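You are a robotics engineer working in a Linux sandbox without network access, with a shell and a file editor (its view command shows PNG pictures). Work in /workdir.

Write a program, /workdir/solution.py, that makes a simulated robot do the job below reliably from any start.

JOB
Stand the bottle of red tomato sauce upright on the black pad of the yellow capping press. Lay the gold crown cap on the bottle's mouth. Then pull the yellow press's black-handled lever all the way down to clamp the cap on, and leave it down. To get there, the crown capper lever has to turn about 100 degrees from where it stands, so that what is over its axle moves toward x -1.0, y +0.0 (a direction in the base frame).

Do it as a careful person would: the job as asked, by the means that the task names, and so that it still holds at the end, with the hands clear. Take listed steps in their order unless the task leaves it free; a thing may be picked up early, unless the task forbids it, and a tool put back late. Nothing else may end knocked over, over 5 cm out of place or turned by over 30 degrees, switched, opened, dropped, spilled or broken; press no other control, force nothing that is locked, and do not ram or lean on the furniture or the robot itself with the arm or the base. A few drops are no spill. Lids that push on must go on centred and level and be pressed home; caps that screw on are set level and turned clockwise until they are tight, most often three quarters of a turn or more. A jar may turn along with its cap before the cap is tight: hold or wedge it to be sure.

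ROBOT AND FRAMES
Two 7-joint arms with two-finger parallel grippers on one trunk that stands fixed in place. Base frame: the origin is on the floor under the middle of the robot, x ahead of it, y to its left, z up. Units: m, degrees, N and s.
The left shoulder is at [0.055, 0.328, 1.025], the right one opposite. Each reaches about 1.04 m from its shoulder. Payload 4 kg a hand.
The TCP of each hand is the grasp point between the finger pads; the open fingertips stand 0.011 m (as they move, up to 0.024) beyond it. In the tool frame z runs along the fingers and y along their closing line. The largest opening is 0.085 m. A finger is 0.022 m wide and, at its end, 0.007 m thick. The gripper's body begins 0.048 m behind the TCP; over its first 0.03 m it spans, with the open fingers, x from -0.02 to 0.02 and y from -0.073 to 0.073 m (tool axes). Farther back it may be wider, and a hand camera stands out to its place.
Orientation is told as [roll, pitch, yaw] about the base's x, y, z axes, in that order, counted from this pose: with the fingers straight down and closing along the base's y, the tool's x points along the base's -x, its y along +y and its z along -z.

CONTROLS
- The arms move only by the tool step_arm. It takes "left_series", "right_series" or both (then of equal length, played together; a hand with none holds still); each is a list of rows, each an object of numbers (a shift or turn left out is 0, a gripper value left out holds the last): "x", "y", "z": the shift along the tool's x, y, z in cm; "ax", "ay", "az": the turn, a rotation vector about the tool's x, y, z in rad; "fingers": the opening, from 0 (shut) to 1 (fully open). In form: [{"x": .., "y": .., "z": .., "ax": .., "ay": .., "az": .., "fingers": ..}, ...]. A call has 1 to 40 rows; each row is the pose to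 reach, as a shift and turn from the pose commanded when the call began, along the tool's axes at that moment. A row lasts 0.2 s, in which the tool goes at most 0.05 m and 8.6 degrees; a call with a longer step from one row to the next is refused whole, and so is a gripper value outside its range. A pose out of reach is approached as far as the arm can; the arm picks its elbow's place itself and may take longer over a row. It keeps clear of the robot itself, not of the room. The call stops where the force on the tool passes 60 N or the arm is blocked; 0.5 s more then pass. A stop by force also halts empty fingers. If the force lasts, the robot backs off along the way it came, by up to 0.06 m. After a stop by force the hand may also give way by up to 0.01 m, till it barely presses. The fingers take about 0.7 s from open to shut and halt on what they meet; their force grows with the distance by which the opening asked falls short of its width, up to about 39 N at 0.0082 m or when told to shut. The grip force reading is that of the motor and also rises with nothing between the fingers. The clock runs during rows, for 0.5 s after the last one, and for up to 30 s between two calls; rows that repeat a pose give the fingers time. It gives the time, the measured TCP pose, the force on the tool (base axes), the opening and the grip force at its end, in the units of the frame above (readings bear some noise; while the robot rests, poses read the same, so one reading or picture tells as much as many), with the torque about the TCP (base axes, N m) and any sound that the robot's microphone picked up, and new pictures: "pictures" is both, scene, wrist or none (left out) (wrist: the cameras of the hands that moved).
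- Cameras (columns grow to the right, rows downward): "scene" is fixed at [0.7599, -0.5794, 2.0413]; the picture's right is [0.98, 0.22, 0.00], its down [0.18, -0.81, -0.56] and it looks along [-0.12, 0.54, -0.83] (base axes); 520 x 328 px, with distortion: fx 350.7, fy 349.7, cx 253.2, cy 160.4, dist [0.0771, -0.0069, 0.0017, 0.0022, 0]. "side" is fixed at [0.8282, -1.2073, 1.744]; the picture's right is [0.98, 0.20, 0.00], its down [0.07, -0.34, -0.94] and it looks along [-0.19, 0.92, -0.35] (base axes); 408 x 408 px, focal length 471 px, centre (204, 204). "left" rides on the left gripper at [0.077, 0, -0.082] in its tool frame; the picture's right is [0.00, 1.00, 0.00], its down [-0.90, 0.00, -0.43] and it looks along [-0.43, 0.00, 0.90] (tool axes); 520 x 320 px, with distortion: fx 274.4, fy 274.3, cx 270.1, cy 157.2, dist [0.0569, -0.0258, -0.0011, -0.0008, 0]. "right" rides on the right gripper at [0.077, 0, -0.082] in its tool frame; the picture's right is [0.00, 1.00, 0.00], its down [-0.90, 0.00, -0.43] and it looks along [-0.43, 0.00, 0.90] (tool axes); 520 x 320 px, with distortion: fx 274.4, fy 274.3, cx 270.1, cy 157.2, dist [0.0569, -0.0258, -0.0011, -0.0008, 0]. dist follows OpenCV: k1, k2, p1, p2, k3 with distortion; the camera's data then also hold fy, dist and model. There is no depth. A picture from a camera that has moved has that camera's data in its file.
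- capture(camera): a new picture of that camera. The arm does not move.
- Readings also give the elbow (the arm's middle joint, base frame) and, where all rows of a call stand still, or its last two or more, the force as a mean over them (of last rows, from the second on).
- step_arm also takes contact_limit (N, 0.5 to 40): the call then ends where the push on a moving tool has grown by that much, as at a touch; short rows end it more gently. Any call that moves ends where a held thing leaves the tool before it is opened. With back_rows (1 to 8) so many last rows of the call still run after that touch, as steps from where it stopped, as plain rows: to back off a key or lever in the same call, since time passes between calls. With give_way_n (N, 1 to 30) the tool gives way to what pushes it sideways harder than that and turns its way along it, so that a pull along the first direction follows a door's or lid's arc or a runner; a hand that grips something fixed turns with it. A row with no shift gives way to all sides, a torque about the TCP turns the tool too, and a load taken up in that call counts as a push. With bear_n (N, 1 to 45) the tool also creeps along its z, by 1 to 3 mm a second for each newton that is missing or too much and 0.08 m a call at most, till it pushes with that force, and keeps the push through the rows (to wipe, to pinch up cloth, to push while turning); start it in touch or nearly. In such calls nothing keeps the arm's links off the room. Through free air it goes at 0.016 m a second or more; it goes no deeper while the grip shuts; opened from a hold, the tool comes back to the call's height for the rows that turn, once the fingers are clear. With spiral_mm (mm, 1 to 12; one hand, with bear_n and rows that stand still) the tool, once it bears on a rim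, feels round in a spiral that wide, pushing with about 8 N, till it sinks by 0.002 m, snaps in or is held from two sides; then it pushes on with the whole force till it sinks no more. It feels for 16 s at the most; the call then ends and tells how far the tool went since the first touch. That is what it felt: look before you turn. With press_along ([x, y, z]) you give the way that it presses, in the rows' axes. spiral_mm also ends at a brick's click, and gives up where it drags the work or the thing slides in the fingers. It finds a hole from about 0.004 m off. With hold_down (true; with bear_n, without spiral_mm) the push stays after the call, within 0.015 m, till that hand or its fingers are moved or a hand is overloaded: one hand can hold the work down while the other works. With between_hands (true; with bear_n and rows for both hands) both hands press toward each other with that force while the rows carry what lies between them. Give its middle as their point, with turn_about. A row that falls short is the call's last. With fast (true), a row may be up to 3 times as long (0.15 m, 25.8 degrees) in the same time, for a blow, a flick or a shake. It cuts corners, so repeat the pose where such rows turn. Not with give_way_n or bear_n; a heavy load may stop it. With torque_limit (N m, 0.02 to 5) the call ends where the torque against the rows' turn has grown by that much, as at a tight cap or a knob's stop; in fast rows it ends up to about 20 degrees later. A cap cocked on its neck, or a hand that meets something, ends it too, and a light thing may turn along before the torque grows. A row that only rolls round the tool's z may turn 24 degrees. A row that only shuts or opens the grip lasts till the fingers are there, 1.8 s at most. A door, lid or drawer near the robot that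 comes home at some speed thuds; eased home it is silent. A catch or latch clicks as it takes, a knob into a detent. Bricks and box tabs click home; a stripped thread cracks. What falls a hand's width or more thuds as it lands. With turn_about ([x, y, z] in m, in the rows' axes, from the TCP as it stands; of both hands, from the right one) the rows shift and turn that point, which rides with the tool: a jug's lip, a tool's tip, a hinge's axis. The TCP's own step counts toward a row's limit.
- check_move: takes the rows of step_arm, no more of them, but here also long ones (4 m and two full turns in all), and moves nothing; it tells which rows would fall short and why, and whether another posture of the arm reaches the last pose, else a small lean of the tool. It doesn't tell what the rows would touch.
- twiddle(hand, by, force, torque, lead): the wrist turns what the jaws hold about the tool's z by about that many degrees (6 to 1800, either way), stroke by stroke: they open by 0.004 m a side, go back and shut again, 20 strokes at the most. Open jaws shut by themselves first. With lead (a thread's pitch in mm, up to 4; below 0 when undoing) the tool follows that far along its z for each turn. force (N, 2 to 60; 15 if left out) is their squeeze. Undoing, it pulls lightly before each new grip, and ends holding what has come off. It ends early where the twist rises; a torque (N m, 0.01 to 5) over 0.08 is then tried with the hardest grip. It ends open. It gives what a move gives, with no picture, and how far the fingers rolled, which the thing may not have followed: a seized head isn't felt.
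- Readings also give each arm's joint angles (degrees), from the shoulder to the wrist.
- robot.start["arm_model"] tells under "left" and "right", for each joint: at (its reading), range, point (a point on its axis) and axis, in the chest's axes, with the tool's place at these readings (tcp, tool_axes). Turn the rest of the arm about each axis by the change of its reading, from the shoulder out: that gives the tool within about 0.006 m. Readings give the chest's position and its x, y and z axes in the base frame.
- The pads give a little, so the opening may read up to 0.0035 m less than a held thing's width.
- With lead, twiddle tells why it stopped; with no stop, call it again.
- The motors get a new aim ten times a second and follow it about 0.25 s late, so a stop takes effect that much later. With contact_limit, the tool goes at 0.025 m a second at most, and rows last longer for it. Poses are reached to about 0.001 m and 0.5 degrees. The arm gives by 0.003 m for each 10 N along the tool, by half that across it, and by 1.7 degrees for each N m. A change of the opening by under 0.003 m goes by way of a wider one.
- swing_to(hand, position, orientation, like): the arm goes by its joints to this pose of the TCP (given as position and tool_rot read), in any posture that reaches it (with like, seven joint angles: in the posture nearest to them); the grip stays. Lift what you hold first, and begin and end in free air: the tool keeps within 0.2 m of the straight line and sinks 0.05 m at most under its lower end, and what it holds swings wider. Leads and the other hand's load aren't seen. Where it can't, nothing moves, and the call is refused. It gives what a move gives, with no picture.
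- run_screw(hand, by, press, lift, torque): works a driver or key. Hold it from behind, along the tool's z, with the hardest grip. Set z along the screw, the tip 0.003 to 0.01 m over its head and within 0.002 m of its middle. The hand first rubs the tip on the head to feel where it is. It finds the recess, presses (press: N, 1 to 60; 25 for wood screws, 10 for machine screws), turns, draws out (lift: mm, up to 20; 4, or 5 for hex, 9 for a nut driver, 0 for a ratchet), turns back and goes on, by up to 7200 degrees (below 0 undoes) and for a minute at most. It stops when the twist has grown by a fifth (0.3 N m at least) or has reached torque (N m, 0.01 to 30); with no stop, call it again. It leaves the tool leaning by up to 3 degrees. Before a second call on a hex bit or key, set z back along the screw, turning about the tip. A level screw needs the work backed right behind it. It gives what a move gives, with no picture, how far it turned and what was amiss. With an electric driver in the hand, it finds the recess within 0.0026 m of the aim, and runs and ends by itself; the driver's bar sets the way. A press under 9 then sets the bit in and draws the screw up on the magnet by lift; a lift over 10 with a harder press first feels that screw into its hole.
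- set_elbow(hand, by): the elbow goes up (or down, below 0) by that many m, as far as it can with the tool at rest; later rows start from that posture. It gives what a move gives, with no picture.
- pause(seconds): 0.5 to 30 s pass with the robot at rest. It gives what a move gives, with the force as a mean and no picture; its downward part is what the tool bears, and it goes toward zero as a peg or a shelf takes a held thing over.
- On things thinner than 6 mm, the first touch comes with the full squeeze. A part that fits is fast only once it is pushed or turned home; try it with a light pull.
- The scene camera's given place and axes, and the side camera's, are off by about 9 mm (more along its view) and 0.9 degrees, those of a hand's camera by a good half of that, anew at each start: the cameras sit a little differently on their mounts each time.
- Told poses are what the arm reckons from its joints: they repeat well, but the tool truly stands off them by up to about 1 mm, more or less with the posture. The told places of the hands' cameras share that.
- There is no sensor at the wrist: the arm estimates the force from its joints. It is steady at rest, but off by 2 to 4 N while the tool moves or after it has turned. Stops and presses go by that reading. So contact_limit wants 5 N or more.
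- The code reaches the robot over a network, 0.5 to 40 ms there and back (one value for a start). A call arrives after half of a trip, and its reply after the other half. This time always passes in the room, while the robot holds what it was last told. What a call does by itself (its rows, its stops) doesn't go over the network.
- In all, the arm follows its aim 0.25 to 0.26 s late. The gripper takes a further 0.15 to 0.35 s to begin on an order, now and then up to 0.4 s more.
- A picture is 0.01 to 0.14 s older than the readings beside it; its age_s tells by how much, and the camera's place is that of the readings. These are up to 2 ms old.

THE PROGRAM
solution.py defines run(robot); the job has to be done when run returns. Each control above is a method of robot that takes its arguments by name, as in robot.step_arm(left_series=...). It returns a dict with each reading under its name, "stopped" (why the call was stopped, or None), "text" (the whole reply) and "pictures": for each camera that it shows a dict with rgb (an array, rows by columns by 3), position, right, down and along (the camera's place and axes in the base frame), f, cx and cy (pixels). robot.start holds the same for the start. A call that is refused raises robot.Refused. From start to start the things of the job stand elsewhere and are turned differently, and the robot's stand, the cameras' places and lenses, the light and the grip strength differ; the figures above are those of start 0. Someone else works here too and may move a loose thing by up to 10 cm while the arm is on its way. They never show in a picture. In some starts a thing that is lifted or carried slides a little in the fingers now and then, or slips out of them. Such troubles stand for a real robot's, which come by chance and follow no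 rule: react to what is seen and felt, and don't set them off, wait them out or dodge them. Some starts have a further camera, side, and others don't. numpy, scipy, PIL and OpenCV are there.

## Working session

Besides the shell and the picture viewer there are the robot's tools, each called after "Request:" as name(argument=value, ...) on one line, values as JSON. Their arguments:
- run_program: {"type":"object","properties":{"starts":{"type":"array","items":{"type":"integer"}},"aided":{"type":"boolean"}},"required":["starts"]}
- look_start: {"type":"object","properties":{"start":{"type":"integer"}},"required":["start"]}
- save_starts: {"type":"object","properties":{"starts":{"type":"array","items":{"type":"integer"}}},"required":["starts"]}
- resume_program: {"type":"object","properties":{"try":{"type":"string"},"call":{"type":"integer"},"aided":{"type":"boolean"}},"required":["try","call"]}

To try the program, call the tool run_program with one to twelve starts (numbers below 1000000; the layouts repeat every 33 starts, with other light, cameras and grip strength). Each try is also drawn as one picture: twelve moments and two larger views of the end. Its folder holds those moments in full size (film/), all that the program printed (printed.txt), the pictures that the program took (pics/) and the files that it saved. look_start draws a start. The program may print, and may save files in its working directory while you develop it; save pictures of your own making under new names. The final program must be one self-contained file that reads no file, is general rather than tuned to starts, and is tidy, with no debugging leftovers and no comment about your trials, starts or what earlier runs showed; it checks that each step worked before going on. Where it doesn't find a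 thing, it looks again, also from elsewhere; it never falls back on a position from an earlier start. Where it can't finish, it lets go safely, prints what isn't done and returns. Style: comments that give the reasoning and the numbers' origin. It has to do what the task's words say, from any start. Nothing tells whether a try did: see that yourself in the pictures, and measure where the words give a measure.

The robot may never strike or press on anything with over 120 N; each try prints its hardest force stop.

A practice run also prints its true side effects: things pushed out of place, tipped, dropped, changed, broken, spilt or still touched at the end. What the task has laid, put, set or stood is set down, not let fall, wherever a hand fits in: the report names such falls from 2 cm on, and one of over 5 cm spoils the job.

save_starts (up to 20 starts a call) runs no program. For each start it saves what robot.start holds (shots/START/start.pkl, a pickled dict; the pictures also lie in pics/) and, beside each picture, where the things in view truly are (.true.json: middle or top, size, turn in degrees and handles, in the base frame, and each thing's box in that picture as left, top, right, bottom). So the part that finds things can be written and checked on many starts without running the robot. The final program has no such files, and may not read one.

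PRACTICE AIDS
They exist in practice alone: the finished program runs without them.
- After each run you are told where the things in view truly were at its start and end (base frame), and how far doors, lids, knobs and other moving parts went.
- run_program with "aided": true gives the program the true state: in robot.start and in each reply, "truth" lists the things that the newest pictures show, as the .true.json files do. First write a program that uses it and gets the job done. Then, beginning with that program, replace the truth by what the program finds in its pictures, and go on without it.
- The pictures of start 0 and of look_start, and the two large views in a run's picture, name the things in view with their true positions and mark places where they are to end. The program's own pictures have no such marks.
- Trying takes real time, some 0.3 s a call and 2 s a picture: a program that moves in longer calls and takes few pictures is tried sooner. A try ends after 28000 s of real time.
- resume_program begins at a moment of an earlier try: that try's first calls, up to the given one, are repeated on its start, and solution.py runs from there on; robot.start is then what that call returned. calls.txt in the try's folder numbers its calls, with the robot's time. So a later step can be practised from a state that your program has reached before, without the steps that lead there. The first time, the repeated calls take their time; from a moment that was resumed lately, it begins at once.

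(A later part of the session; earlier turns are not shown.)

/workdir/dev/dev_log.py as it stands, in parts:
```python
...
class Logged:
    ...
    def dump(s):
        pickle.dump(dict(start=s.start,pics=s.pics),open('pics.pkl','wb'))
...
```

Request:
run_program(starts=[0,1,5,6,18,20], aided=true)

```text
start 0: the program ran to its end; ended at 195 s after 155 calls; force stops 0; side effects: none; picture: runs/011_start0/film.png
truly, at the start (base frame, m): sauce bottle middle [0.773, -0.282, 0.97], turned -47.0 degrees; capper bottle stand top [0.786, -0.09, 0.87], turned -90.0 degrees; crown cap middle [0.693, 0.232, 0.863], turned 123.0 degrees; first sauce bottle mouth top [0.773, -0.282, 1.08], turned -47.0 degrees; crown capper lever middle [0.84, -0.134, 1.407], turned to 0.0 degrees (shut 0.0, open 105.0); preserve jar middle [0.321, 0.766, 1.17], turned 2.0 degrees
truly, at the end (base frame, m): sauce bottle middle [0.789, -0.092, 0.98], turned -45.0 degrees; capper bottle stand top [0.786, -0.09, 0.87], turned -90.0 degrees; crown cap middle [-29.1, 37.8, -99.997], turned 108.0 degrees; first sauce bottle mouth top [0.789, -0.092, 1.09], turned -45.0 degrees; crown capper lever middle [0.65, -0.134, 1.261], turned to 97.9 degrees (shut 0.0, open 105.0); preserve jar middle [0.321, 0.766, 1.17], turned 2.0 degrees
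truly, parts that move: crown capper lever turns from 0 (shut) to 105 (open) degrees: 0 at the start, 0 to 103.5 on the way, 97.9 at the end; crown capper ram slides from 0 (shut) to 88 (open) mm: 0 at the start, 0 to 86.7 on the way, 82 at the end; bottling bench cap drawer slides from 0 (shut) to 234 (open) mm: 0 at the start, 0 to 0 on the way, 0 at the end; bottle corker ram slides from 0 (shut) to 100 (open) mm: 0 at the start, 0 to 0 on the way, 0 at the end; bottle corker lever turns from 0 (shut) to 105 (open) degrees: 0 at the start, 0 to 0 on the way, 0 at the end; left balance pan slides from 0 (shut) to 20 (open) mm: 0 at the start, 0 to 0 on the way, 0 at the end; bottling bench cork drawer slides from 0 (shut) to 234 (open) mm: 0 at the start, 0 to 0 on the way, 0 at the end
#17 t=24 calibrate -> None (0.8s)
offsets [0.    0.    0.    0.004]
bottle [-0.013 -0.192  0.   ]
#24 t=36 begin_work -> right (2.2s)
#25 t=36 measure_bottle -> [-0.013 -0.192  0.   ] (0.0s)
#27 t=38 measure_bottle -> [-0.013 -0.192  0.   ] (0.0s)
#29 t=40 measure_bottle -> [-0.013 -0.192  0.   ] (0.0s)
   force [-3.2 -1.  -0.8] 0.0851
   force [-3.6 -1.1 -7. ] 0.0605
   force [-0.7 -0.5 -5.7] 0.0605
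   STOP #39 t=56 stand_bottle/carry_bottle/set_down/shift stopped in row 10 (right hand): the force on the tool changed by as much as was asked; the commanded pose now  [[-0.3, -0.6, -2.6]]
   STOP #40 t=57 stand_bottle/carry_bottle/set_down/shift stopped in row 3 (right hand): the force on the tool changed by as much as was asked; the commanded pose now l [[0.4, 0.4, -1.5]]
#43 t=60 measure_bottle -> [ 0.003 -0.002  0.01 ] (0.0s)
cap [-0.093  0.322  0.   ]
#48 t=68 begin_work -> right (0.7s)
#49 t=68 measure_cap -> [-0.093  0.322  0.   ] (0.0s)
#51 t=70 measure_cap -> [-0.093  0.322  0.   ] (0.0s)
#53 t=72 measure_cap -> [-0.093  0.322  0.   ] (0.0s)
#70 t=91 measure_cap -> [0.003 0.002 0.23 ] (0.0s)
96:-0 96:-0 97:1 98:0 99:2 99:5 100:9 101:14 102:19 102:22 103:1 104:1 105:1 105:1 106:5 107:10 108:14 108:18 109:23 110:27    STOP #130 t=158 w/pull_lever stopped in row 1 (right hand): the held thing left the tool; the commanded pose is now the measured one [[1.8, 0.2, -0.3]]
111:-2 111:-1 112:0 113:-0 114:-1 114:-1 115:-2 #147 t=175 pull_lever -> None (0.4s)
pull 0 (90, 75) 1 [43.6, 82.9, 97.9]

start 1: the program crashed; ended at 226 s after 162 calls; force stops 7, the hardest at 86 N; side effects: capper lever is still touched; picture: runs/011_start1/film.png
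truly, at the start (base frame, m): sauce bottle middle [0.616, -0.115, 0.97], turned 1.0 degrees; capper bottle stand top [0.81, -0.089, 0.87], turned -135.0 degrees; crown cap middle [0.889, 0.22, 0.863], turned 128.0 degrees; first sauce bottle mouth top [0.616, -0.115, 1.08], turned 1.0 degrees; crown capper lever middle [0.817, -0.158, 1.407], turned to 0.0 degrees (shut 0.0, open 105.0); brass weight middle [0.45, -0.379, 0.891], turned -135.0 degrees; brass weight middle [0.4, -0.429, 0.883], turned -135.0 degrees; brass weight middle [0.361, -0.467, 0.878], turned -135.0 degrees; brass weight middle [0.33, -0.499, 0.874], turned -135.0 degrees; brass weight middle [0.301, -0.528, 0.871], turned -135.0 degrees; left balance pan middle [0.581, -0.602, 0.966], slid to 0.0 (shut 0.0, open 0.02); bottling bench label drawer middle [0.369, -0.496, 0.752], slid to 0.0 (shut 0.0, open 0.234); balance beam middle [0.493, -0.691, 0.934], turned to 0.0 degrees (shut 0.0, open 8.0); soap block middle [0.188, -0.626, 0.879], turned -55.0 degrees
truly, at the end (base frame, m): sauce bottle middle [0.81, -0.089, 0.98], turned 1.0 degrees; capper bottle stand top [0.81, -0.089, 0.87], turned -135.0 degrees; crown cap middle [0.805, -0.083, 1.093], turned 104.0 degrees; first sauce bottle mouth top [0.81, -0.089, 1.09], turned 1.0 degrees; crown capper lever middle [0.683, -0.024, 1.264], turned to 96.8 degrees (shut 0.0, open 105.0); crown capper ram middle [0.81, -0.089, 1.162], slid to 0.0811 (shut 0.0, open 0.088); bottle corker ram middle [0.994, 0.095, 1.398], slid to 0.0 (shut 0.0, open 0.1)
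truly, parts that move: crown capper lever turns from 0 (shut) to 105 (open) degrees: 0 at the start, 0 to 97.2 on the way, 96.8 at the end; left balance pan slides from 0 (shut) to 20 (open) mm: 0 at the start, 0 to 0 on the way, 0 at the end; bottling bench label drawer slides from 0 (shut) to 234 (open) mm: 0 at the start, 0 to 0 on the way, 0 at the end; balance beam turns from 0 (shut) to 8 (open) degrees: 0 at the start, 0 to 0 on the way, 0 at the end; crown capper ram slides from 0 (shut) to 88 (open) mm: 0 at the start, 0 to 81.4 on the way, 81.1 at the end; bottling bench cap drawer slides from 0 (shut) to 234 (open) mm: 0 at the start, 0 to 0 on the way, 0 at the end; bottle corker ram slides from 0 (shut) to 100 (open) mm: 0 at the start, 0 to 0 on the way, 0 at the end; bottle corker lever turns from 0 (shut) to 105 (open) degrees: 0 at the start, 0 to 0 on the way, 0 at the end
ssed its limit at 67 N (the readings are from after the [[-3.9, -4.4, 1.1]]
102:5 103:43    STOP #148 t=213 w/pull_lever stopped in row 1 (right hand): the force on the tool passed its limit at 80 N (the readings are from after the [[-4.7, -3.0, -1.1]]
104:4 105:54    STOP #152 t=217 w/pull_lever stopped in row 1 (right hand): the force on the tool passed its limit at 86 N (the readings are from after the [[-3.8, -6.4, 0.8]]
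105:7    STOP #154 t=219 w/pull_lever stopped in row 1 (right hand): the force on the tool passed its limit at 64 N (the readings are from after the [[-2.7, -4.5, -0.7]]
106:3    STOP #156 t=221 w/pull_lever stopped in row 1 (right hand): the force on the tool passed its limit at 67 N (the readings are from after the [[-3.9, -4.3, -0.2]]
107:4    STOP #158 t=223 w/pull_lever stopped in row 1 (right hand): the force on the tool passed its limit at 70 N (the readings are from after the [[-4.9, -3.9, -0.9]]
108:3    STOP #160 t=225 w/pull_lever stopped in row 1 (right hand): the force on the tool passed its limit at 73 N (the readings are from after the [[-4.8, -3.6, -0.6]]
108:5    REFUSED step_arm w/pull_lever row 1 steps farther than a row can; nothing moved
Traceback (most recent call last):
  File "solution.py", line 1387, in run
    try: J.run();print('pull',J.pull.azimuth,J.pull.tilts,J.pull.side,[(p['truth'].get('crown capper lever',{}).get('now')) for p in LOG.pics[-3:]])
         ~~~~~^^
  File "solution.py", line 1326, in run
    self.pull_lever()
    ~~~~~~~~~~~~~~~^^
  File "solution.py", line 1356, in w
    t=time.process_time();r=f(self,*a,**k)
                            ~^^^^^^^^^^^^^
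  File "solution.py", line 1311, in pull_lever
    arm.play([pull.pose(angle)])
    ~~~~~~~~^^^^^^^^^^^^^^^^^^^^
  File "solution.py", line 844, in play
    self.note(self.robot.step_arm(**{f"{self.name}_series": rows}, **options))
              ~~~~~~~~~~~~~~~~~~~^^^^^^^^^^^^^^^^^^^^^^^^^^^^^^^^^^^^^^^^^^^^
  File "solution.py", line 1340, in g
    try: r=f(**k)
           ~^^^^^
Refused: row 1 steps farther than a row can; nothing moved

start 5: the program ran to its end; ended at 205 s after 157 calls; force stops 1, the hardest at 61 N; side effects: none; picture: runs/011_start5/film.png
truly, at the start (base frame, m): sauce bottle middle [0.761, -0.257, 0.97], turned 28.0 degrees; capper bottle stand top [0.786, 0.11, 0.87], turned -90.0 degrees; crown cap middle [0.893, 0.221, 0.863], turned -53.0 degrees; first sauce bottle mouth top [0.761, -0.257, 1.08], turned 28.0 degrees; crown capper lever middle [0.84, 0.066, 1.407], turned to 0.0 degrees (shut 0.0, open 105.0); brass weight middle [0.736, -0.35, 0.891], turned -90.0 degrees; brass weight middle [0.736, -0.42, 0.883], turned -90.0 degrees
truly, at the end (base frame, m): sauce bottle middle [0.787, 0.115, 0.98], turned 43.0 degrees; capper bottle stand top [0.786, 0.11, 0.87], turned -90.0 degrees; crown cap middle [-29.1, 38.0, -99.997], turned -42.0 degrees; first sauce bottle mouth top [0.787, 0.115, 1.09], turned 43.0 degrees; crown capper lever middle [0.65, 0.066, 1.261], turned to 97.9 degrees (shut 0.0, open 105.0); brass weight middle [0.736, -0.35, 0.891], turned -90.0 degrees; brass weight middle [0.736, -0.42, 0.883], turned -90.0 degrees
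truly, parts that move: crown capper lever turns from 0 (shut) to 105 (open) degrees: 0 at the start, 0 to 103.4 on the way, 97.9 at the end; bottle corker ram slides from 0 (shut) to 100 (open) mm: 0 at the start, 0 to 0 on the way, 0 at the end; crown capper ram slides from 0 (shut) to 88 (open) mm: 0 at the start, 0 to 86.6 on the way, 82 at the end; bottling bench cap drawer slides from 0 (shut) to 234 (open) mm: 0 at the start, 0 to 0 on the way, 0 at the end; bottle corker lever turns from 0 (shut) to 105 (open) degrees: 0 at the start, 0 to 0 on the way, 0 at the end; bottling bench cork drawer slides from 0 (shut) to 234 (open) mm: 0 at the start, 0 to 0 on the way, 0 at the end; left balance pan slides from 0 (shut) to 20 (open) mm: 0 at the start, 0 to 0 on the way, 0 at the end; bottling bench label drawer slides from 0 (shut) to 234 (open) mm: 0 at the start, 0 to 0 on the way, 0 at the end
#17 t=26 calibrate -> None (0.9s)
offsets [0.    0.005 0.    0.   ]
bottle [-0.025 -0.367  0.   ]
#25 t=39 begin_work -> left (1.8s)
#26 t=39 measure_bottle -> [-0.025 -0.367  0.   ] (0.0s)
#28 t=41 measure_bottle -> [-0.025 -0.367  0.   ] (0.0s)
#30 t=43 measure_bottle -> [-0.025 -0.367  0.   ] (0.0s)
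   force [-1.4  0.   1.7] 0.0853
   force [-0.8 -0.5 -2.6] 0.0616
   force [-0.9 -0.2 -4.7] 0.0616
   STOP #40 t=60 stand_bottle/carry_bottle/set_down/shift stopped in row 10 (left hand): the force on the tool changed by as much as was asked; the commanded pose now l [[-1.6, -0.5, -3.2]]
   STOP #41 t=61 stand_bottle/carry_bottle/set_down/shift stopped in row 1 (left hand): the force on the tool changed by as much as was asked; the commanded pose now li [[-0.8, -0.3, -1.3]]
#44 t=65 measure_bottle -> [0.001 0.005 0.01 ] (0.0s)
cap [0.107 0.111 0.   ]
   STOP #50 t=75 lay_cap/w/begin_work/begin/swing/swing stopped (left hand): the force on the tool passed its limit at 61 N (the readings are from after the stop); th []
#53 t=82 begin_work -> left (1.3s)
#54 t=82 measure_cap -> [0.107 0.111 0.   ] (0.0s)
#56 t=84 measure_cap -> [0.107 0.111 0.   ] (0.0s)
#58 t=85 measure_cap -> [0.107 0.111 0.   ] (0.0s)
#75 t=102 measure_cap -> [0.001 0.004 0.23 ] (0.0s)
96:3 96:2 97:1 98:1 99:2 99:2 100:7 101:10 102:13 102:17 103:22 104:6 105:9 105:-3    STOP #123 t=163 w/pull_lever stopped in row 1 (left hand): the held thing left the tool; the commanded pose is now the measured one [[2.3, 0.4, -0.9]]
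106:-2 107:-2 108:-0 108:-1 109:-2 110:-2 111:-2 111:-2 112:-2 113:-3 114:-1 114:-1 115:-1 #152 t=189 pull_lever -> None (0.4s)
pull 0 (100, 75) 1 [43.6, 81.7, 97.9]

start 6: the program ran to its end; ended at 187 s after 150 calls; force stops 0; side effects: none; picture: runs/011_start6/film.png
truly, at the start (base frame, m): sauce bottle middle [0.296, -0.565, 0.97], turned -39.0 degrees; capper bottle stand top [0.56, -0.686, 0.87], turned 180.0 degrees; crown cap middle [0.498, -0.556, 0.863], turned 174.0 degrees; first sauce bottle mouth top [0.296, -0.565, 1.08], turned -39.0 degrees; crown capper lever middle [0.516, -0.74, 1.407], turned to 0.0 degrees (shut 0.0, open 105.0); brass weight middle [0.1, -0.636, 0.891], turned 180.0 degrees; brass weight middle [0.03, -0.636, 0.883], turned -180.0 degrees; left balance pan middle [0.035, -0.886, 0.966], slid to 0.0 (shut 0.0, open 0.02); brass weight middle [-0.025, -0.636, 0.878], turned 180.0 degrees; brass weight middle [-0.07, -0.636, 0.874], turned 180.0 degrees; balance beam middle [-0.09, -0.887, 0.934], turned to 0.0 degrees (shut 0.0, open 8.0); crown capper ram middle [0.56, -0.686, 1.243], slid to 0.0 (shut 0.0, open 0.088); bottling bench label drawer middle [-0.04, -0.661, 0.752], slid to 0.0 (shut 0.0, open 0.234); bottling bench cap drawer middle [0.4, -0.661, 0.752], slid to 0.0 (shut 0.0, open 0.234)
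truly, at the end (base frame, m): sauce bottle middle [0.56, -0.678, 0.98], turned -14.0 degrees; capper bottle stand top [0.56, -0.686, 0.87], turned 180.0 degrees; crown cap middle [0.56, -0.678, 1.093], turned 179.0 degrees; first sauce bottle mouth top [0.56, -0.678, 1.09], turned -14.0 degrees; crown capper lever middle [0.516, -0.55, 1.266], turned to 96.2 degrees (shut 0.0, open 105.0); brass weight middle [0.1, -0.636, 0.891], turned 180.0 degrees; brass weight middle [0.03, -0.636, 0.883], turned -180.0 degrees; left balance pan middle [0.035, -0.886, 0.966], slid to 0.0 (shut 0.0, open 0.02); brass weight middle [-0.025, -0.636, 0.878], turned 180.0 degrees; brass weight middle [-0.07, -0.636, 0.874], turned 180.0 degrees; balance beam middle [-0.09, -0.887, 0.934], turned to 0.0 degrees (shut 0.0, open 8.0); crown capper ram middle [0.56, -0.686, 1.162], slid to 0.0806 (shut 0.0, open 0.088); bottling bench label drawer middle [-0.04, -0.661, 0.752], slid to 0.0 (shut 0.0, open 0.234); bottling bench cap drawer middle [0.4, -0.661, 0.752], slid to 0.0 (shut 0.0, open 0.234)
truly, parts that move: crown capper lever turns from 0 (shut) to 105 (open) degrees: 0 at the start, 0 to 97 on the way, 96.2 at the end; left balance pan slides from 0 (shut) to 20 (open) mm: 0 at the start, 0 to 0 on the way, 0 at the end; balance beam turns from 0 (shut) to 8 (open) degrees: 0 at the start, 0 to 0 on the way, 0 at the end; crown capper ram slides from 0 (shut) to 88 (open) mm: 0 at the start, 0 to 81.3 on the way, 80.6 at the end; bottling bench label drawer slides from 0 (shut) to 234 (open) mm: 0 at the start, 0 to 0 on the way, 0 at the end; bottling bench cap drawer slides from 0 (shut) to 234 (open) mm: 0 at the start, 0 to 0 on the way, 0 at the end; bottle corker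 ram slides from 0 (shut) to 100 (open) mm: 0 at the start, 0 to 0 on the way, 0 at the end; bottle corker lever turns from 0 (shut) to 105 (open) degrees: 0 at the start, 0 to 0 on the way, 0 at the end
#15 t=23 calibrate -> None (0.8s)
offsets [-0.009  0.     0.     0.   ]
bottle [-0.121 -0.264  0.   ]
#21 t=34 begin_work -> right (1.1s)
#22 t=34 measure_bottle -> [-0.121 -0.264  0.   ] (0.0s)
#24 t=36 measure_bottle -> [-0.121 -0.264  0.   ] (0.0s)
#26 t=38 measure_bottle -> [-0.121 -0.264  0.   ] (0.0s)
   force [-0.2  1.5  0.2] 0.0853
   force [-0.8  1.4 -5.5] 0.0611
   force [-0.4  0.2 -5.3] 0.0601
   STOP #36 t=54 stand_bottle/carry_bottle/set_down/shift stopped in row 10 (right hand): the force on the tool changed by as much as was asked; the commanded pose now  [[-0.2, 0.6, -3.9]]
   STOP #37 t=55 stand_bottle/carry_bottle/set_down/shift stopped in row 2 (right hand): the force on the tool changed by as much as was asked; the commanded pose now l [[0.2, 0.0, -3.4]]
#40 t=58 measure_bottle -> [-0.008 -0.     0.01 ] (0.0s)
cap [-0.13  -0.062  0.   ]
#47 t=71 begin_work -> right (1.2s)
#48 t=71 measure_cap -> [-0.13  -0.062  0.   ] (0.0s)
#50 t=73 measure_cap -> [-0.13  -0.062  0.   ] (0.0s)
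#52 t=74 measure_cap -> [-0.13  -0.062  0.   ] (0.0s)
#69 t=89 measure_cap -> [-0.008 -0.     0.23 ] (0.0s)
96:1 96:0 97:1 98:3 99:8 99:12 100:18 101:23 102:29 102:34    STOP #109 t=140 w/pull_lever stopped in row 1 (right hand): the held thing left the tool; the commanded pose is now the measured one [[0.3, 0.3, -0.2]]
103:-0 104:-1 105:-0 105:-0 106:-0 107:-0 108:-1 108:-0 109:-1 110:-1 111:-1 111:-1 112:-1 113:-1 114:-1 114:-0 115:-0 #146 t=173 pull_lever -> None (0.6s)
pull 0 (100, 75) 1 [43.6, 83.1, 96.2]

start 18: the program ran to its end; ended at 265 s after 189 calls; force stops 0; side effects: none; picture: runs/011_start18/film.png
truly, at the start (base frame, m): sauce bottle middle [0.65, -0.222, 0.97], turned 127.0 degrees; capper bottle stand top [0.736, -0.04, 0.87], turned -90.0 degrees; crown cap middle [0.701, 0.133, 0.863], turned 15.0 degrees; first sauce bottle mouth top [0.65, -0.222, 1.08], turned 127.0 degrees; crown capper lever middle [0.79, -0.084, 1.407], turned to 0.0 degrees (shut 0.0, open 105.0); brass weight middle [0.686, -0.5, 0.891], turned -90.0 degrees
truly, at the end (base frame, m): sauce bottle middle [0.734, -0.043, 0.98], turned 144.0 degrees; capper bottle stand top [0.736, -0.04, 0.87], turned -90.0 degrees; crown cap middle [0.734, -0.046, 1.093], turned 91.0 degrees; first sauce bottle mouth top [0.734, -0.043, 1.09], turned 144.0 degrees; crown capper lever middle [0.6, -0.084, 1.265], turned to 96.4 degrees (shut 0.0, open 105.0); brass weight middle [0.686, -0.5, 0.891], turned -90.0 degrees
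truly, parts that move: crown capper lever turns from 0 (shut) to 105 (open) degrees: 0 at the start, 0 to 96.9 on the way, 96.4 at the end; crown capper ram slides from 0 (shut) to 88 (open) mm: 0 at the start, 0 to 81.2 on the way, 80.8 at the end; bottling bench cap drawer slides from 0 (shut) to 234 (open) mm: 0 at the start, 0 to 0 on the way, 0 at the end; bottle corker ram slides from 0 (shut) to 100 (open) mm: 0 at the start, 0 to 0 on the way, 0 at the end; bottle corker lever turns from 0 (shut) to 105 (open) degrees: 0 at the start, 0 to 0 on the way, 0 at the end; bottling bench cork drawer slides from 0 (shut) to 234 (open) mm: 0 at the start, 0 to 0 on the way, 0 at the end
#19 t=34 calibrate -> None (1.1s)
offsets [ 0.    -0.003  0.    -0.003]
bottle [-0.086 -0.182  0.   ]
#28 t=48 begin_work -> right (1.9s)
#29 t=48 measure_bottle -> [-0.086 -0.182  0.   ] (0.0s)
#31 t=50 measure_bottle -> [-0.086 -0.182  0.   ] (0.0s)
#33 t=53 measure_bottle -> [-0.086 -0.182  0.   ] (0.0s)
   force [ 0.   0.  -0.9] 0.0851
   force [-0.7 -0.6  2.4] 0.0614
   STOP #39 t=60 stand_bottle/carry_bottle/set_down/shift stopped in row 3 (right hand): the force on the tool changed by as much as was asked; the commanded pose now l [[0.2, -0.1, 0.4]]
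   STOP #40 t=62 stand_bottle/carry_bottle/set_down/shift stopped in row 3 (right hand): the force on the tool changed by as much as was asked; the commanded pose now l [[-0.6, -0.8, 1.2]]
   force [-0.5 -0.6 -6.4] 0.0614
   force [ 0.7 -1.6 -6.6] 0.0614
   STOP #47 t=73 stand_bottle/carry_bottle/set_down/shift stopped in row 12 (right hand): the force on the tool changed by as much as was asked; the commanded pose now  [[-1.2, 0.4, -1.5]]
   STOP #48 t=74 stand_bottle/carry_bottle/set_down/shift stopped in row 3 (right hand): the force on the tool changed by as much as was asked; the commanded pose now l [[-0.3, 0.1, -2.5]]
#51 t=78 measure_bottle -> [-0.002 -0.003  0.01 ] (0.0s)
cap [-0.035  0.173  0.   ]
#76 t=122 calibrate -> None (1.2s)
#79 t=131 begin_work -> left (2.3s)
#80 t=131 measure_cap -> [-0.035  0.173  0.   ] (0.0s)
#82 t=133 measure_cap -> [-0.035  0.173  0.   ] (0.0s)
#84 t=134 measure_cap -> [-0.035  0.173  0.   ] (0.0s)
#101 t=153 measure_cap -> [-0.002 -0.006  0.23 ] (0.0s)
96:2 96:2 97:1 98:2 99:0 99:2 100:5 101:9 102:14 102:18    STOP #148 t=221 w/pull_lever stopped in row 1 (right hand): the held thing left the tool; the commanded pose is now the measured one [[2.5, -2.9, -2.5]]
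103:-3 104:-1 105:-1 105:-1 106:-1 107:-2 108:-2 108:-1 109:-0 110:-0 111:-0 111:-0 112:-1 113:-2 114:-2 114:-2 115:-2 #185 t=254 pull_lever -> None (0.7s)
pull 0 (90, 75) -1 [43.4, 82.6, 96.4]

start 20: the program ran to its end; ended at 189 s after 154 calls; force stops 0; side effects: none; picture: runs/011_start20/film.png
truly, at the start (base frame, m): sauce bottle middle [0.661, 0.313, 0.97], turned -50.0 degrees; capper bottle stand top [0.686, 0.56, 0.87], turned -90.0 degrees; crown cap middle [0.659, 0.7, 0.863], turned -86.0 degrees; first sauce bottle mouth top [0.661, 0.313, 1.08], turned -50.0 degrees; crown capper lever middle [0.74, 0.516, 1.407], turned to 0.0 degrees (shut 0.0, open 105.0); soap block middle [0.626, -0.26, 0.879], turned -10.0 degrees; crown capper ram middle [0.686, 0.56, 1.243], slid to 0.0 (shut 0.0, open 0.088); brass weight middle [0.636, 0.1, 0.891], turned -90.0 degrees
truly, at the end (base frame, m): sauce bottle middle [0.685, 0.558, 0.98], turned -51.0 degrees; capper bottle stand top [0.686, 0.56, 0.87], turned -90.0 degrees; first sauce bottle mouth top [0.685, 0.558, 1.09], turned -51.0 degrees; crown capper lever middle [0.55, 0.516, 1.267], turned to 95.9 degrees (shut 0.0, open 105.0); soap block middle [0.626, -0.26, 0.879], turned -10.0 degrees; crown capper ram middle [0.686, 0.56, 1.162], slid to 0.0804 (shut 0.0, open 0.088); brass weight middle [0.636, 0.1, 0.891], turned -90.0 degrees
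truly, parts that move: crown capper lever turns from 0 (shut) to 105 (open) degrees: 0 at the start, 0 to 103.3 on the way, 95.9 at the end; crown capper ram slides from 0 (shut) to 88 (open) mm: 0 at the start, 0 to 86.6 on the way, 80.4 at the end; bottle corker ram slides from 0 (shut) to 100 (open) mm: 0 at the start, 0 to 0 on the way, 0 at the end; bottling bench cap drawer slides from 0 (shut) to 234 (open) mm: 0 at the start, 0 to 0 on the way, 0 at the end; bottle corker lever turns from 0 (shut) to 105 (open) degrees: 0 at the start, 0 to 0 on the way, 0 at the end; wine tap turns from 0 (shut) to 90 (open) degrees: 0 at the start, 0 to 0 on the way, 0 at the end; left balance pan slides from 0 (shut) to 20 (open) mm: 0 at the start, 0 to 0 on the way, 0 at the end; bottling bench cork drawer slides from 0 (shut) to 234 (open) mm: 0 at the start, 0 to 0 on the way, 0 at the end
#17 t=24 calibrate -> None (0.8s)
offsets [0.   0.   0.   0.01]
bottle [-0.025 -0.247  0.   ]
#23 t=35 begin_work -> left (1.6s)
#24 t=35 measure_bottle -> [-0.025 -0.247  0.   ] (0.0s)
#26 t=37 measure_bottle -> [-0.025 -0.247  0.   ] (0.0s)
#28 t=39 measure_bottle -> [-0.025 -0.247  0.   ] (0.0s)
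   force [ 1.2  0.3 -2.2] 0.0853
   force [ 0.1  0.8 -7.5] 0.0612
   force [ 0.9  2.2 -7.3] 0.0612
   STOP #38 t=54 stand_bottle/carry_bottle/set_down/shift stopped in row 10 (left hand): the force on the tool changed by as much as was asked; the commanded pose now l [[-0.6, 0.2, -1.1]]
   STOP #39 t=55 stand_bottle/carry_bottle/set_down/shift stopped in row 1 (left hand): the force on the tool changed by as much as was asked; the commanded pose now li [[0.7, 0.1, -1.8]]
#42 t=58 measure_bottle -> [-0.001 -0.002  0.01 ] (0.0s)
cap [-0.027  0.14   0.   ]
#49 t=71 begin_work -> left (1.5s)
#50 t=71 measure_cap -> [-0.027  0.14   0.   ] (0.0s)
#52 t=73 measure_cap -> [-0.027  0.14   0.   ] (0.0s)
#54 t=74 measure_cap -> [-0.027  0.14   0.   ] (0.0s)
#71 t=90 measure_cap -> [0.    0.007 0.23 ] (0.0s)
96:1 96:2 97:2 98:2 99:3 99:4 100:7 101:11 102:15 102:19 103:24 104:5 105:8 105:12 106:2 107:6 108:11 108:12 109:12 110:11    STOP #132 t=159 w/pull_lever stopped in row 1 (left hand): the held thing left the tool; the commanded pose is now the measured one [[0.5, 0.5, -2.3]]
111:-0 111:-1 112:1 113:1 114:1 114:2 115:1 #149 t=174 pull_lever -> None (0.5s)
pull 0 (80, 60) 1 [43.3, 82.2, 95.9]
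```

```bash
cd /workdir; sed -n '44,56p' runs/011_start5/calls.txt | cut -c1-420; ls runs/011_start5/film
```

```text
44 64.6 s capture
45 64.7 s capture
46 64.7 s capture
47 68.8 s swing_to
48 70.9 s swing_to
49 73.0 s swing_to
50 74.9 s swing_to
51 77.5 s swing_to
52 80.2 s swing_to
53 82.0 s step_arm
54 82.0 s capture
55 84.0 s step_arm
56 84.0 s capture
00_0s.png
01_18s.png
02_26s.png
03_44s.png
04_65s.png
05_84s.png
06_95s.png
07_116s.png
08_137s.png
09_162s.png
10_180s.png
11_205s.png
```

View /workdir/runs/011_start5/film.png

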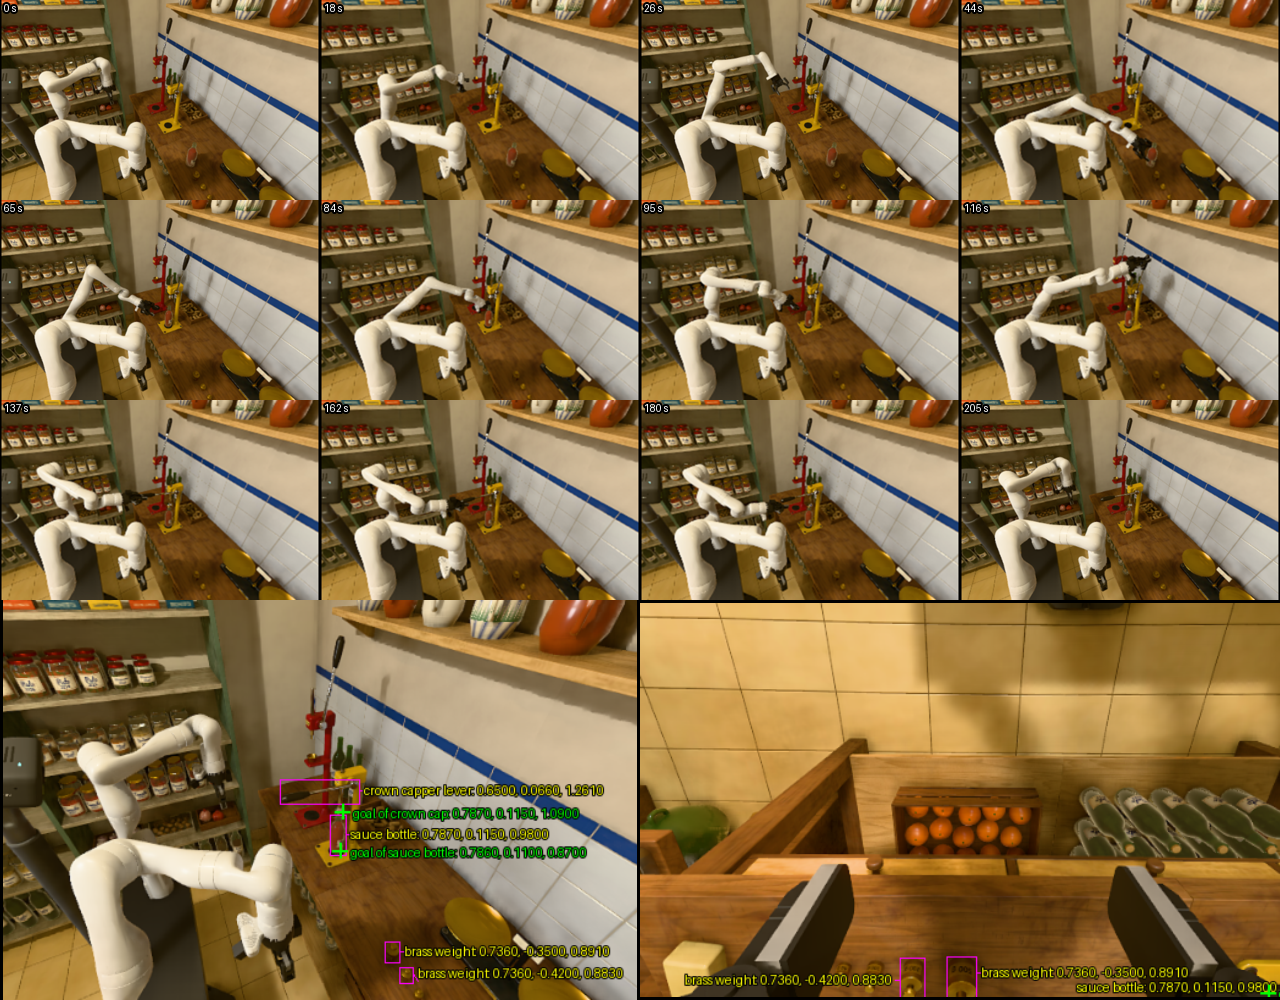

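```bash
cd /workdir; cat > solution.py <<'E'
import pickle
def run(robot):
    s=robot.start;print(s['text'][:1500])
    P={c:robot.capture(camera=c)['pictures'][c] for c in ('scene','left','right')}
    pickle.dump((s,P),open('probe.pkl','wb'))
E
```

```text
(no output)
```

Request:
resume_program(try="011_start5", call=50)

```text
start 5: the program ran to its end; ended at 75 s after 3 calls; force stops 1, the hardest at 61 N; side effects: none; picture: runs/012_start5/film.png
truly, at the start (base frame, m): sauce bottle middle [0.761, -0.257, 0.97], turned 28.0 degrees; capper bottle stand top [0.786, 0.11, 0.87], turned -90.0 degrees; crown cap middle [0.893, 0.221, 0.863], turned -53.0 degrees; first sauce bottle mouth top [0.761, -0.257, 1.08], turned 28.0 degrees; crown capper lever middle [0.84, 0.066, 1.407], turned to 0.0 degrees (shut 0.0, open 105.0); brass weight middle [0.736, -0.35, 0.891], turned -90.0 degrees; brass weight middle [0.736, -0.42, 0.883], turned -90.0 degrees
truly, at the end (base frame, m): sauce bottle middle [0.787, 0.115, 0.98], turned 43.0 degrees; capper bottle stand top [0.786, 0.11, 0.87], turned -90.0 degrees; crown cap middle [0.893, 0.221, 0.863], turned -53.0 degrees; first sauce bottle mouth top [0.787, 0.115, 1.09], turned 43.0 degrees; crown capper lever middle [0.84, 0.066, 1.407], turned to 0.0 degrees (shut 0.0, open 105.0); cork middle [1.012, 0.274, 0.88], turned 105.0 degrees; new wine bottle middle [1.036, 0.369, 1.01], turned -90.0 degrees; bottling bench cork drawer middle [0.761, 0.39, 0.752], slid to 0.0 (shut 0.0, open 0.234); cork middle [1.019, 0.239, 0.88], turned 63.0 degrees; cork middle [1.017, 0.208, 0.88], turned 69.0 degrees; new wine bottle middle [1.036, 0.464, 1.01], turned -90.0 degrees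; cork middle [1.063, 0.276, 0.88], turned 93.0 degrees; cork middle [1.002, 0.164, 0.88], turned -178.0 degrees; cork middle [1.074, 0.242, 0.88], turned 105.0 degrees; cork middle [1.071, 0.209, 0.88], turned 116.0 degrees; cork middle [1.043, 0.162, 0.88], turned -113.0 degrees
truly, parts that move: crown capper lever turns from 0 (shut) to 105 (open) degrees: 0 at the start, 0 to 0 on the way, 0 at the end; bottle corker ram slides from 0 (shut) to 100 (open) mm: 0 at the start, 0 to 0 on the way, 0 at the end; crown capper ram slides from 0 (shut) to 88 (open) mm: 0 at the start, 0 to 0 on the way, 0 at the end; bottling bench cap drawer slides from 0 (shut) to 234 (open) mm: 0 at the start, 0 to 0 on the way, 0 at the end; bottle corker lever turns from 0 (shut) to 105 (open) degrees: 0 at the start, 0 to 0 on the way, 0 at the end; bottling bench cork drawer slides from 0 (shut) to 234 (open) mm: 0 at the start, 0 to 0 on the way, 0 at the end; left balance pan slides from 0 (shut) to 20 (open) mm: 0 at the start, 0 to 0 on the way, 0 at the end; bottling bench label drawer slides from 0 (shut) to 234 (open) mm: 0 at the start, 0 to 0 on the way, 0 at the end
time_s: 74.9
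left_position: [0.842, 0.3441, 0.9405]
left_tool_rot: [5.1, -39.1, -7.2]
left_contact_force: [2.4, 3.7, -1.0]
left_moment: [-0.41, 0.15, -0.3]
left_grip_width: 0.0853
left_finger_force: 0.5
left_joint angles: [-17.3, 50.8, -34.0, 68.9, 49.3, 32.1, 153.9]
left_elbow: [0.3671, 0.4321, 1.2941]
right_position: [0.3736, -0.336, 1.1298]
right_tool_rot: [0.2, -0.2, 0.0]
right_contact_force: [-0.7, 0.2, 0.2]
right_moment: [0.07, -0.16, -0.03]
right_grip_width: 0.0853
right_finger_force: 0.0
right_joint angles: [-109.8, -21.9, -76.2, 89.9, -21.6, 95.2, -147.4]
right_elbow: [0.1049, -0.1739, 1.413]
chest position: [-0.0, -0.0, 1.0248]
chest axes: [[1.0, -0.0008, 0.0], [0.0008, 1.0, -0.0003], [0.0, 0.0003, 1.0]]
stops so far: 1, the hardest at 61 N
stopped (left hand): the force on the tool passed its limit at 61 N (the readings are from after the stop); the commanded pose is now the measured one
```

Request:
resume_program(try="011_start5", call=49)

```text
start 5: the program ran to its end; ended at 73 s after 3 calls; force stops 0; side effects: corker is still touched; picture: runs/013_start5/film.png
truly, at the start (base frame, m): sauce bottle middle [0.761, -0.257, 0.97], turned 28.0 degrees; capper bottle stand top [0.786, 0.11, 0.87], turned -90.0 degrees; crown cap middle [0.893, 0.221, 0.863], turned -53.0 degrees; first sauce bottle mouth top [0.761, -0.257, 1.08], turned 28.0 degrees; crown capper lever middle [0.84, 0.066, 1.407], turned to 0.0 degrees (shut 0.0, open 105.0); brass weight middle [0.736, -0.35, 0.891], turned -90.0 degrees; brass weight middle [0.736, -0.42, 0.883], turned -90.0 degrees
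truly, at the end (base frame, m): sauce bottle middle [0.787, 0.115, 0.98], turned 43.0 degrees; capper bottle stand top [0.786, 0.11, 0.87], turned -90.0 degrees; crown cap middle [0.893, 0.221, 0.863], turned -53.0 degrees; first sauce bottle mouth top [0.787, 0.115, 1.09], turned 43.0 degrees; crown capper lever middle [0.84, 0.066, 1.407], turned to 0.0 degrees (shut 0.0, open 105.0); bottling bench cork drawer middle [0.761, 0.39, 0.752], slid to 0.0 (shut 0.0, open 0.234); new wine bottle middle [1.036, 0.464, 1.01], turned -90.0 degrees; new wine bottle middle [1.036, 0.369, 1.01], turned -90.0 degrees; new wine bottle middle [1.036, 0.559, 1.01], turned -90.0 degrees; cork middle [1.012, 0.274, 0.88], turned 105.0 degrees; cork middle [1.019, 0.239, 0.88], turned 63.0 degrees; cork middle [1.063, 0.276, 0.88], turned 93.0 degrees; cork middle [1.017, 0.208, 0.88], turned 69.0 degrees; cork middle [1.074, 0.242, 0.88], turned 105.0 degrees; cork middle [1.002, 0.164, 0.88], turned -178.0 degrees; cork middle [1.071, 0.209, 0.88], turned 116.0 degrees
truly, parts that move: crown capper lever turns from 0 (shut) to 105 (open) degrees: 0 at the start, 0 to 0 on the way, 0 at the end; bottle corker ram slides from 0 (shut) to 100 (open) mm: 0 at the start, 0 to 0 on the way, 0 at the end; crown capper ram slides from 0 (shut) to 88 (open) mm: 0 at the start, 0 to 0 on the way, 0 at the end; bottling bench cap drawer slides from 0 (shut) to 234 (open) mm: 0 at the start, 0 to 0 on the way, 0 at the end; bottle corker lever turns from 0 (shut) to 105 (open) degrees: 0 at the start, 0 to 0 on the way, 0 at the end; bottling bench cork drawer slides from 0 (shut) to 234 (open) mm: 0 at the start, 0 to 0 on the way, 0 at the end; left balance pan slides from 0 (shut) to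 20 (open) mm: 0 at the start, 0 to 0 on the way, 0 at the end; bottling bench label drawer slides from 0 (shut) to 234 (open) mm: 0 at the start, 0 to 0 on the way, 0 at the end
time_s: 73.0
left_position: [0.7768, 0.4578, 0.8876]
left_tool_rot: [23.1, -41.3, -37.6]
left_contact_force: [3.6, -5.5, 23.7]
left_moment: [-0.82, 0.48, -0.25]
left_grip_width: 0.0828
left_finger_force: 0.0
left_joint angles: [-36.1, 49.9, -33.6, 89.8, 71.6, 5.6, 162.4]
left_elbow: [0.3151, 0.5241, 1.2981]
right_position: [0.3735, -0.3356, 1.1298]
right_tool_rot: [0.1, -0.2, 0.1]
right_contact_force: [-0.5, -0.9, 1.9]
right_moment: [0.29, 0.01, -0.02]
right_grip_width: 0.0853
right_finger_force: 0.0
right_joint angles: [-109.7, -22.0, -76.2, 89.8, -21.6, 95.2, -147.4]
right_elbow: [0.1059, -0.1729, 1.413]
chest position: [-0.0005, -0.0005, 1.0248]
chest axes: [[1.0, -0.0001, 0.0006], [0.0001, 1.0, 0.0005], [-0.0006, -0.0005, 1.0]]
```

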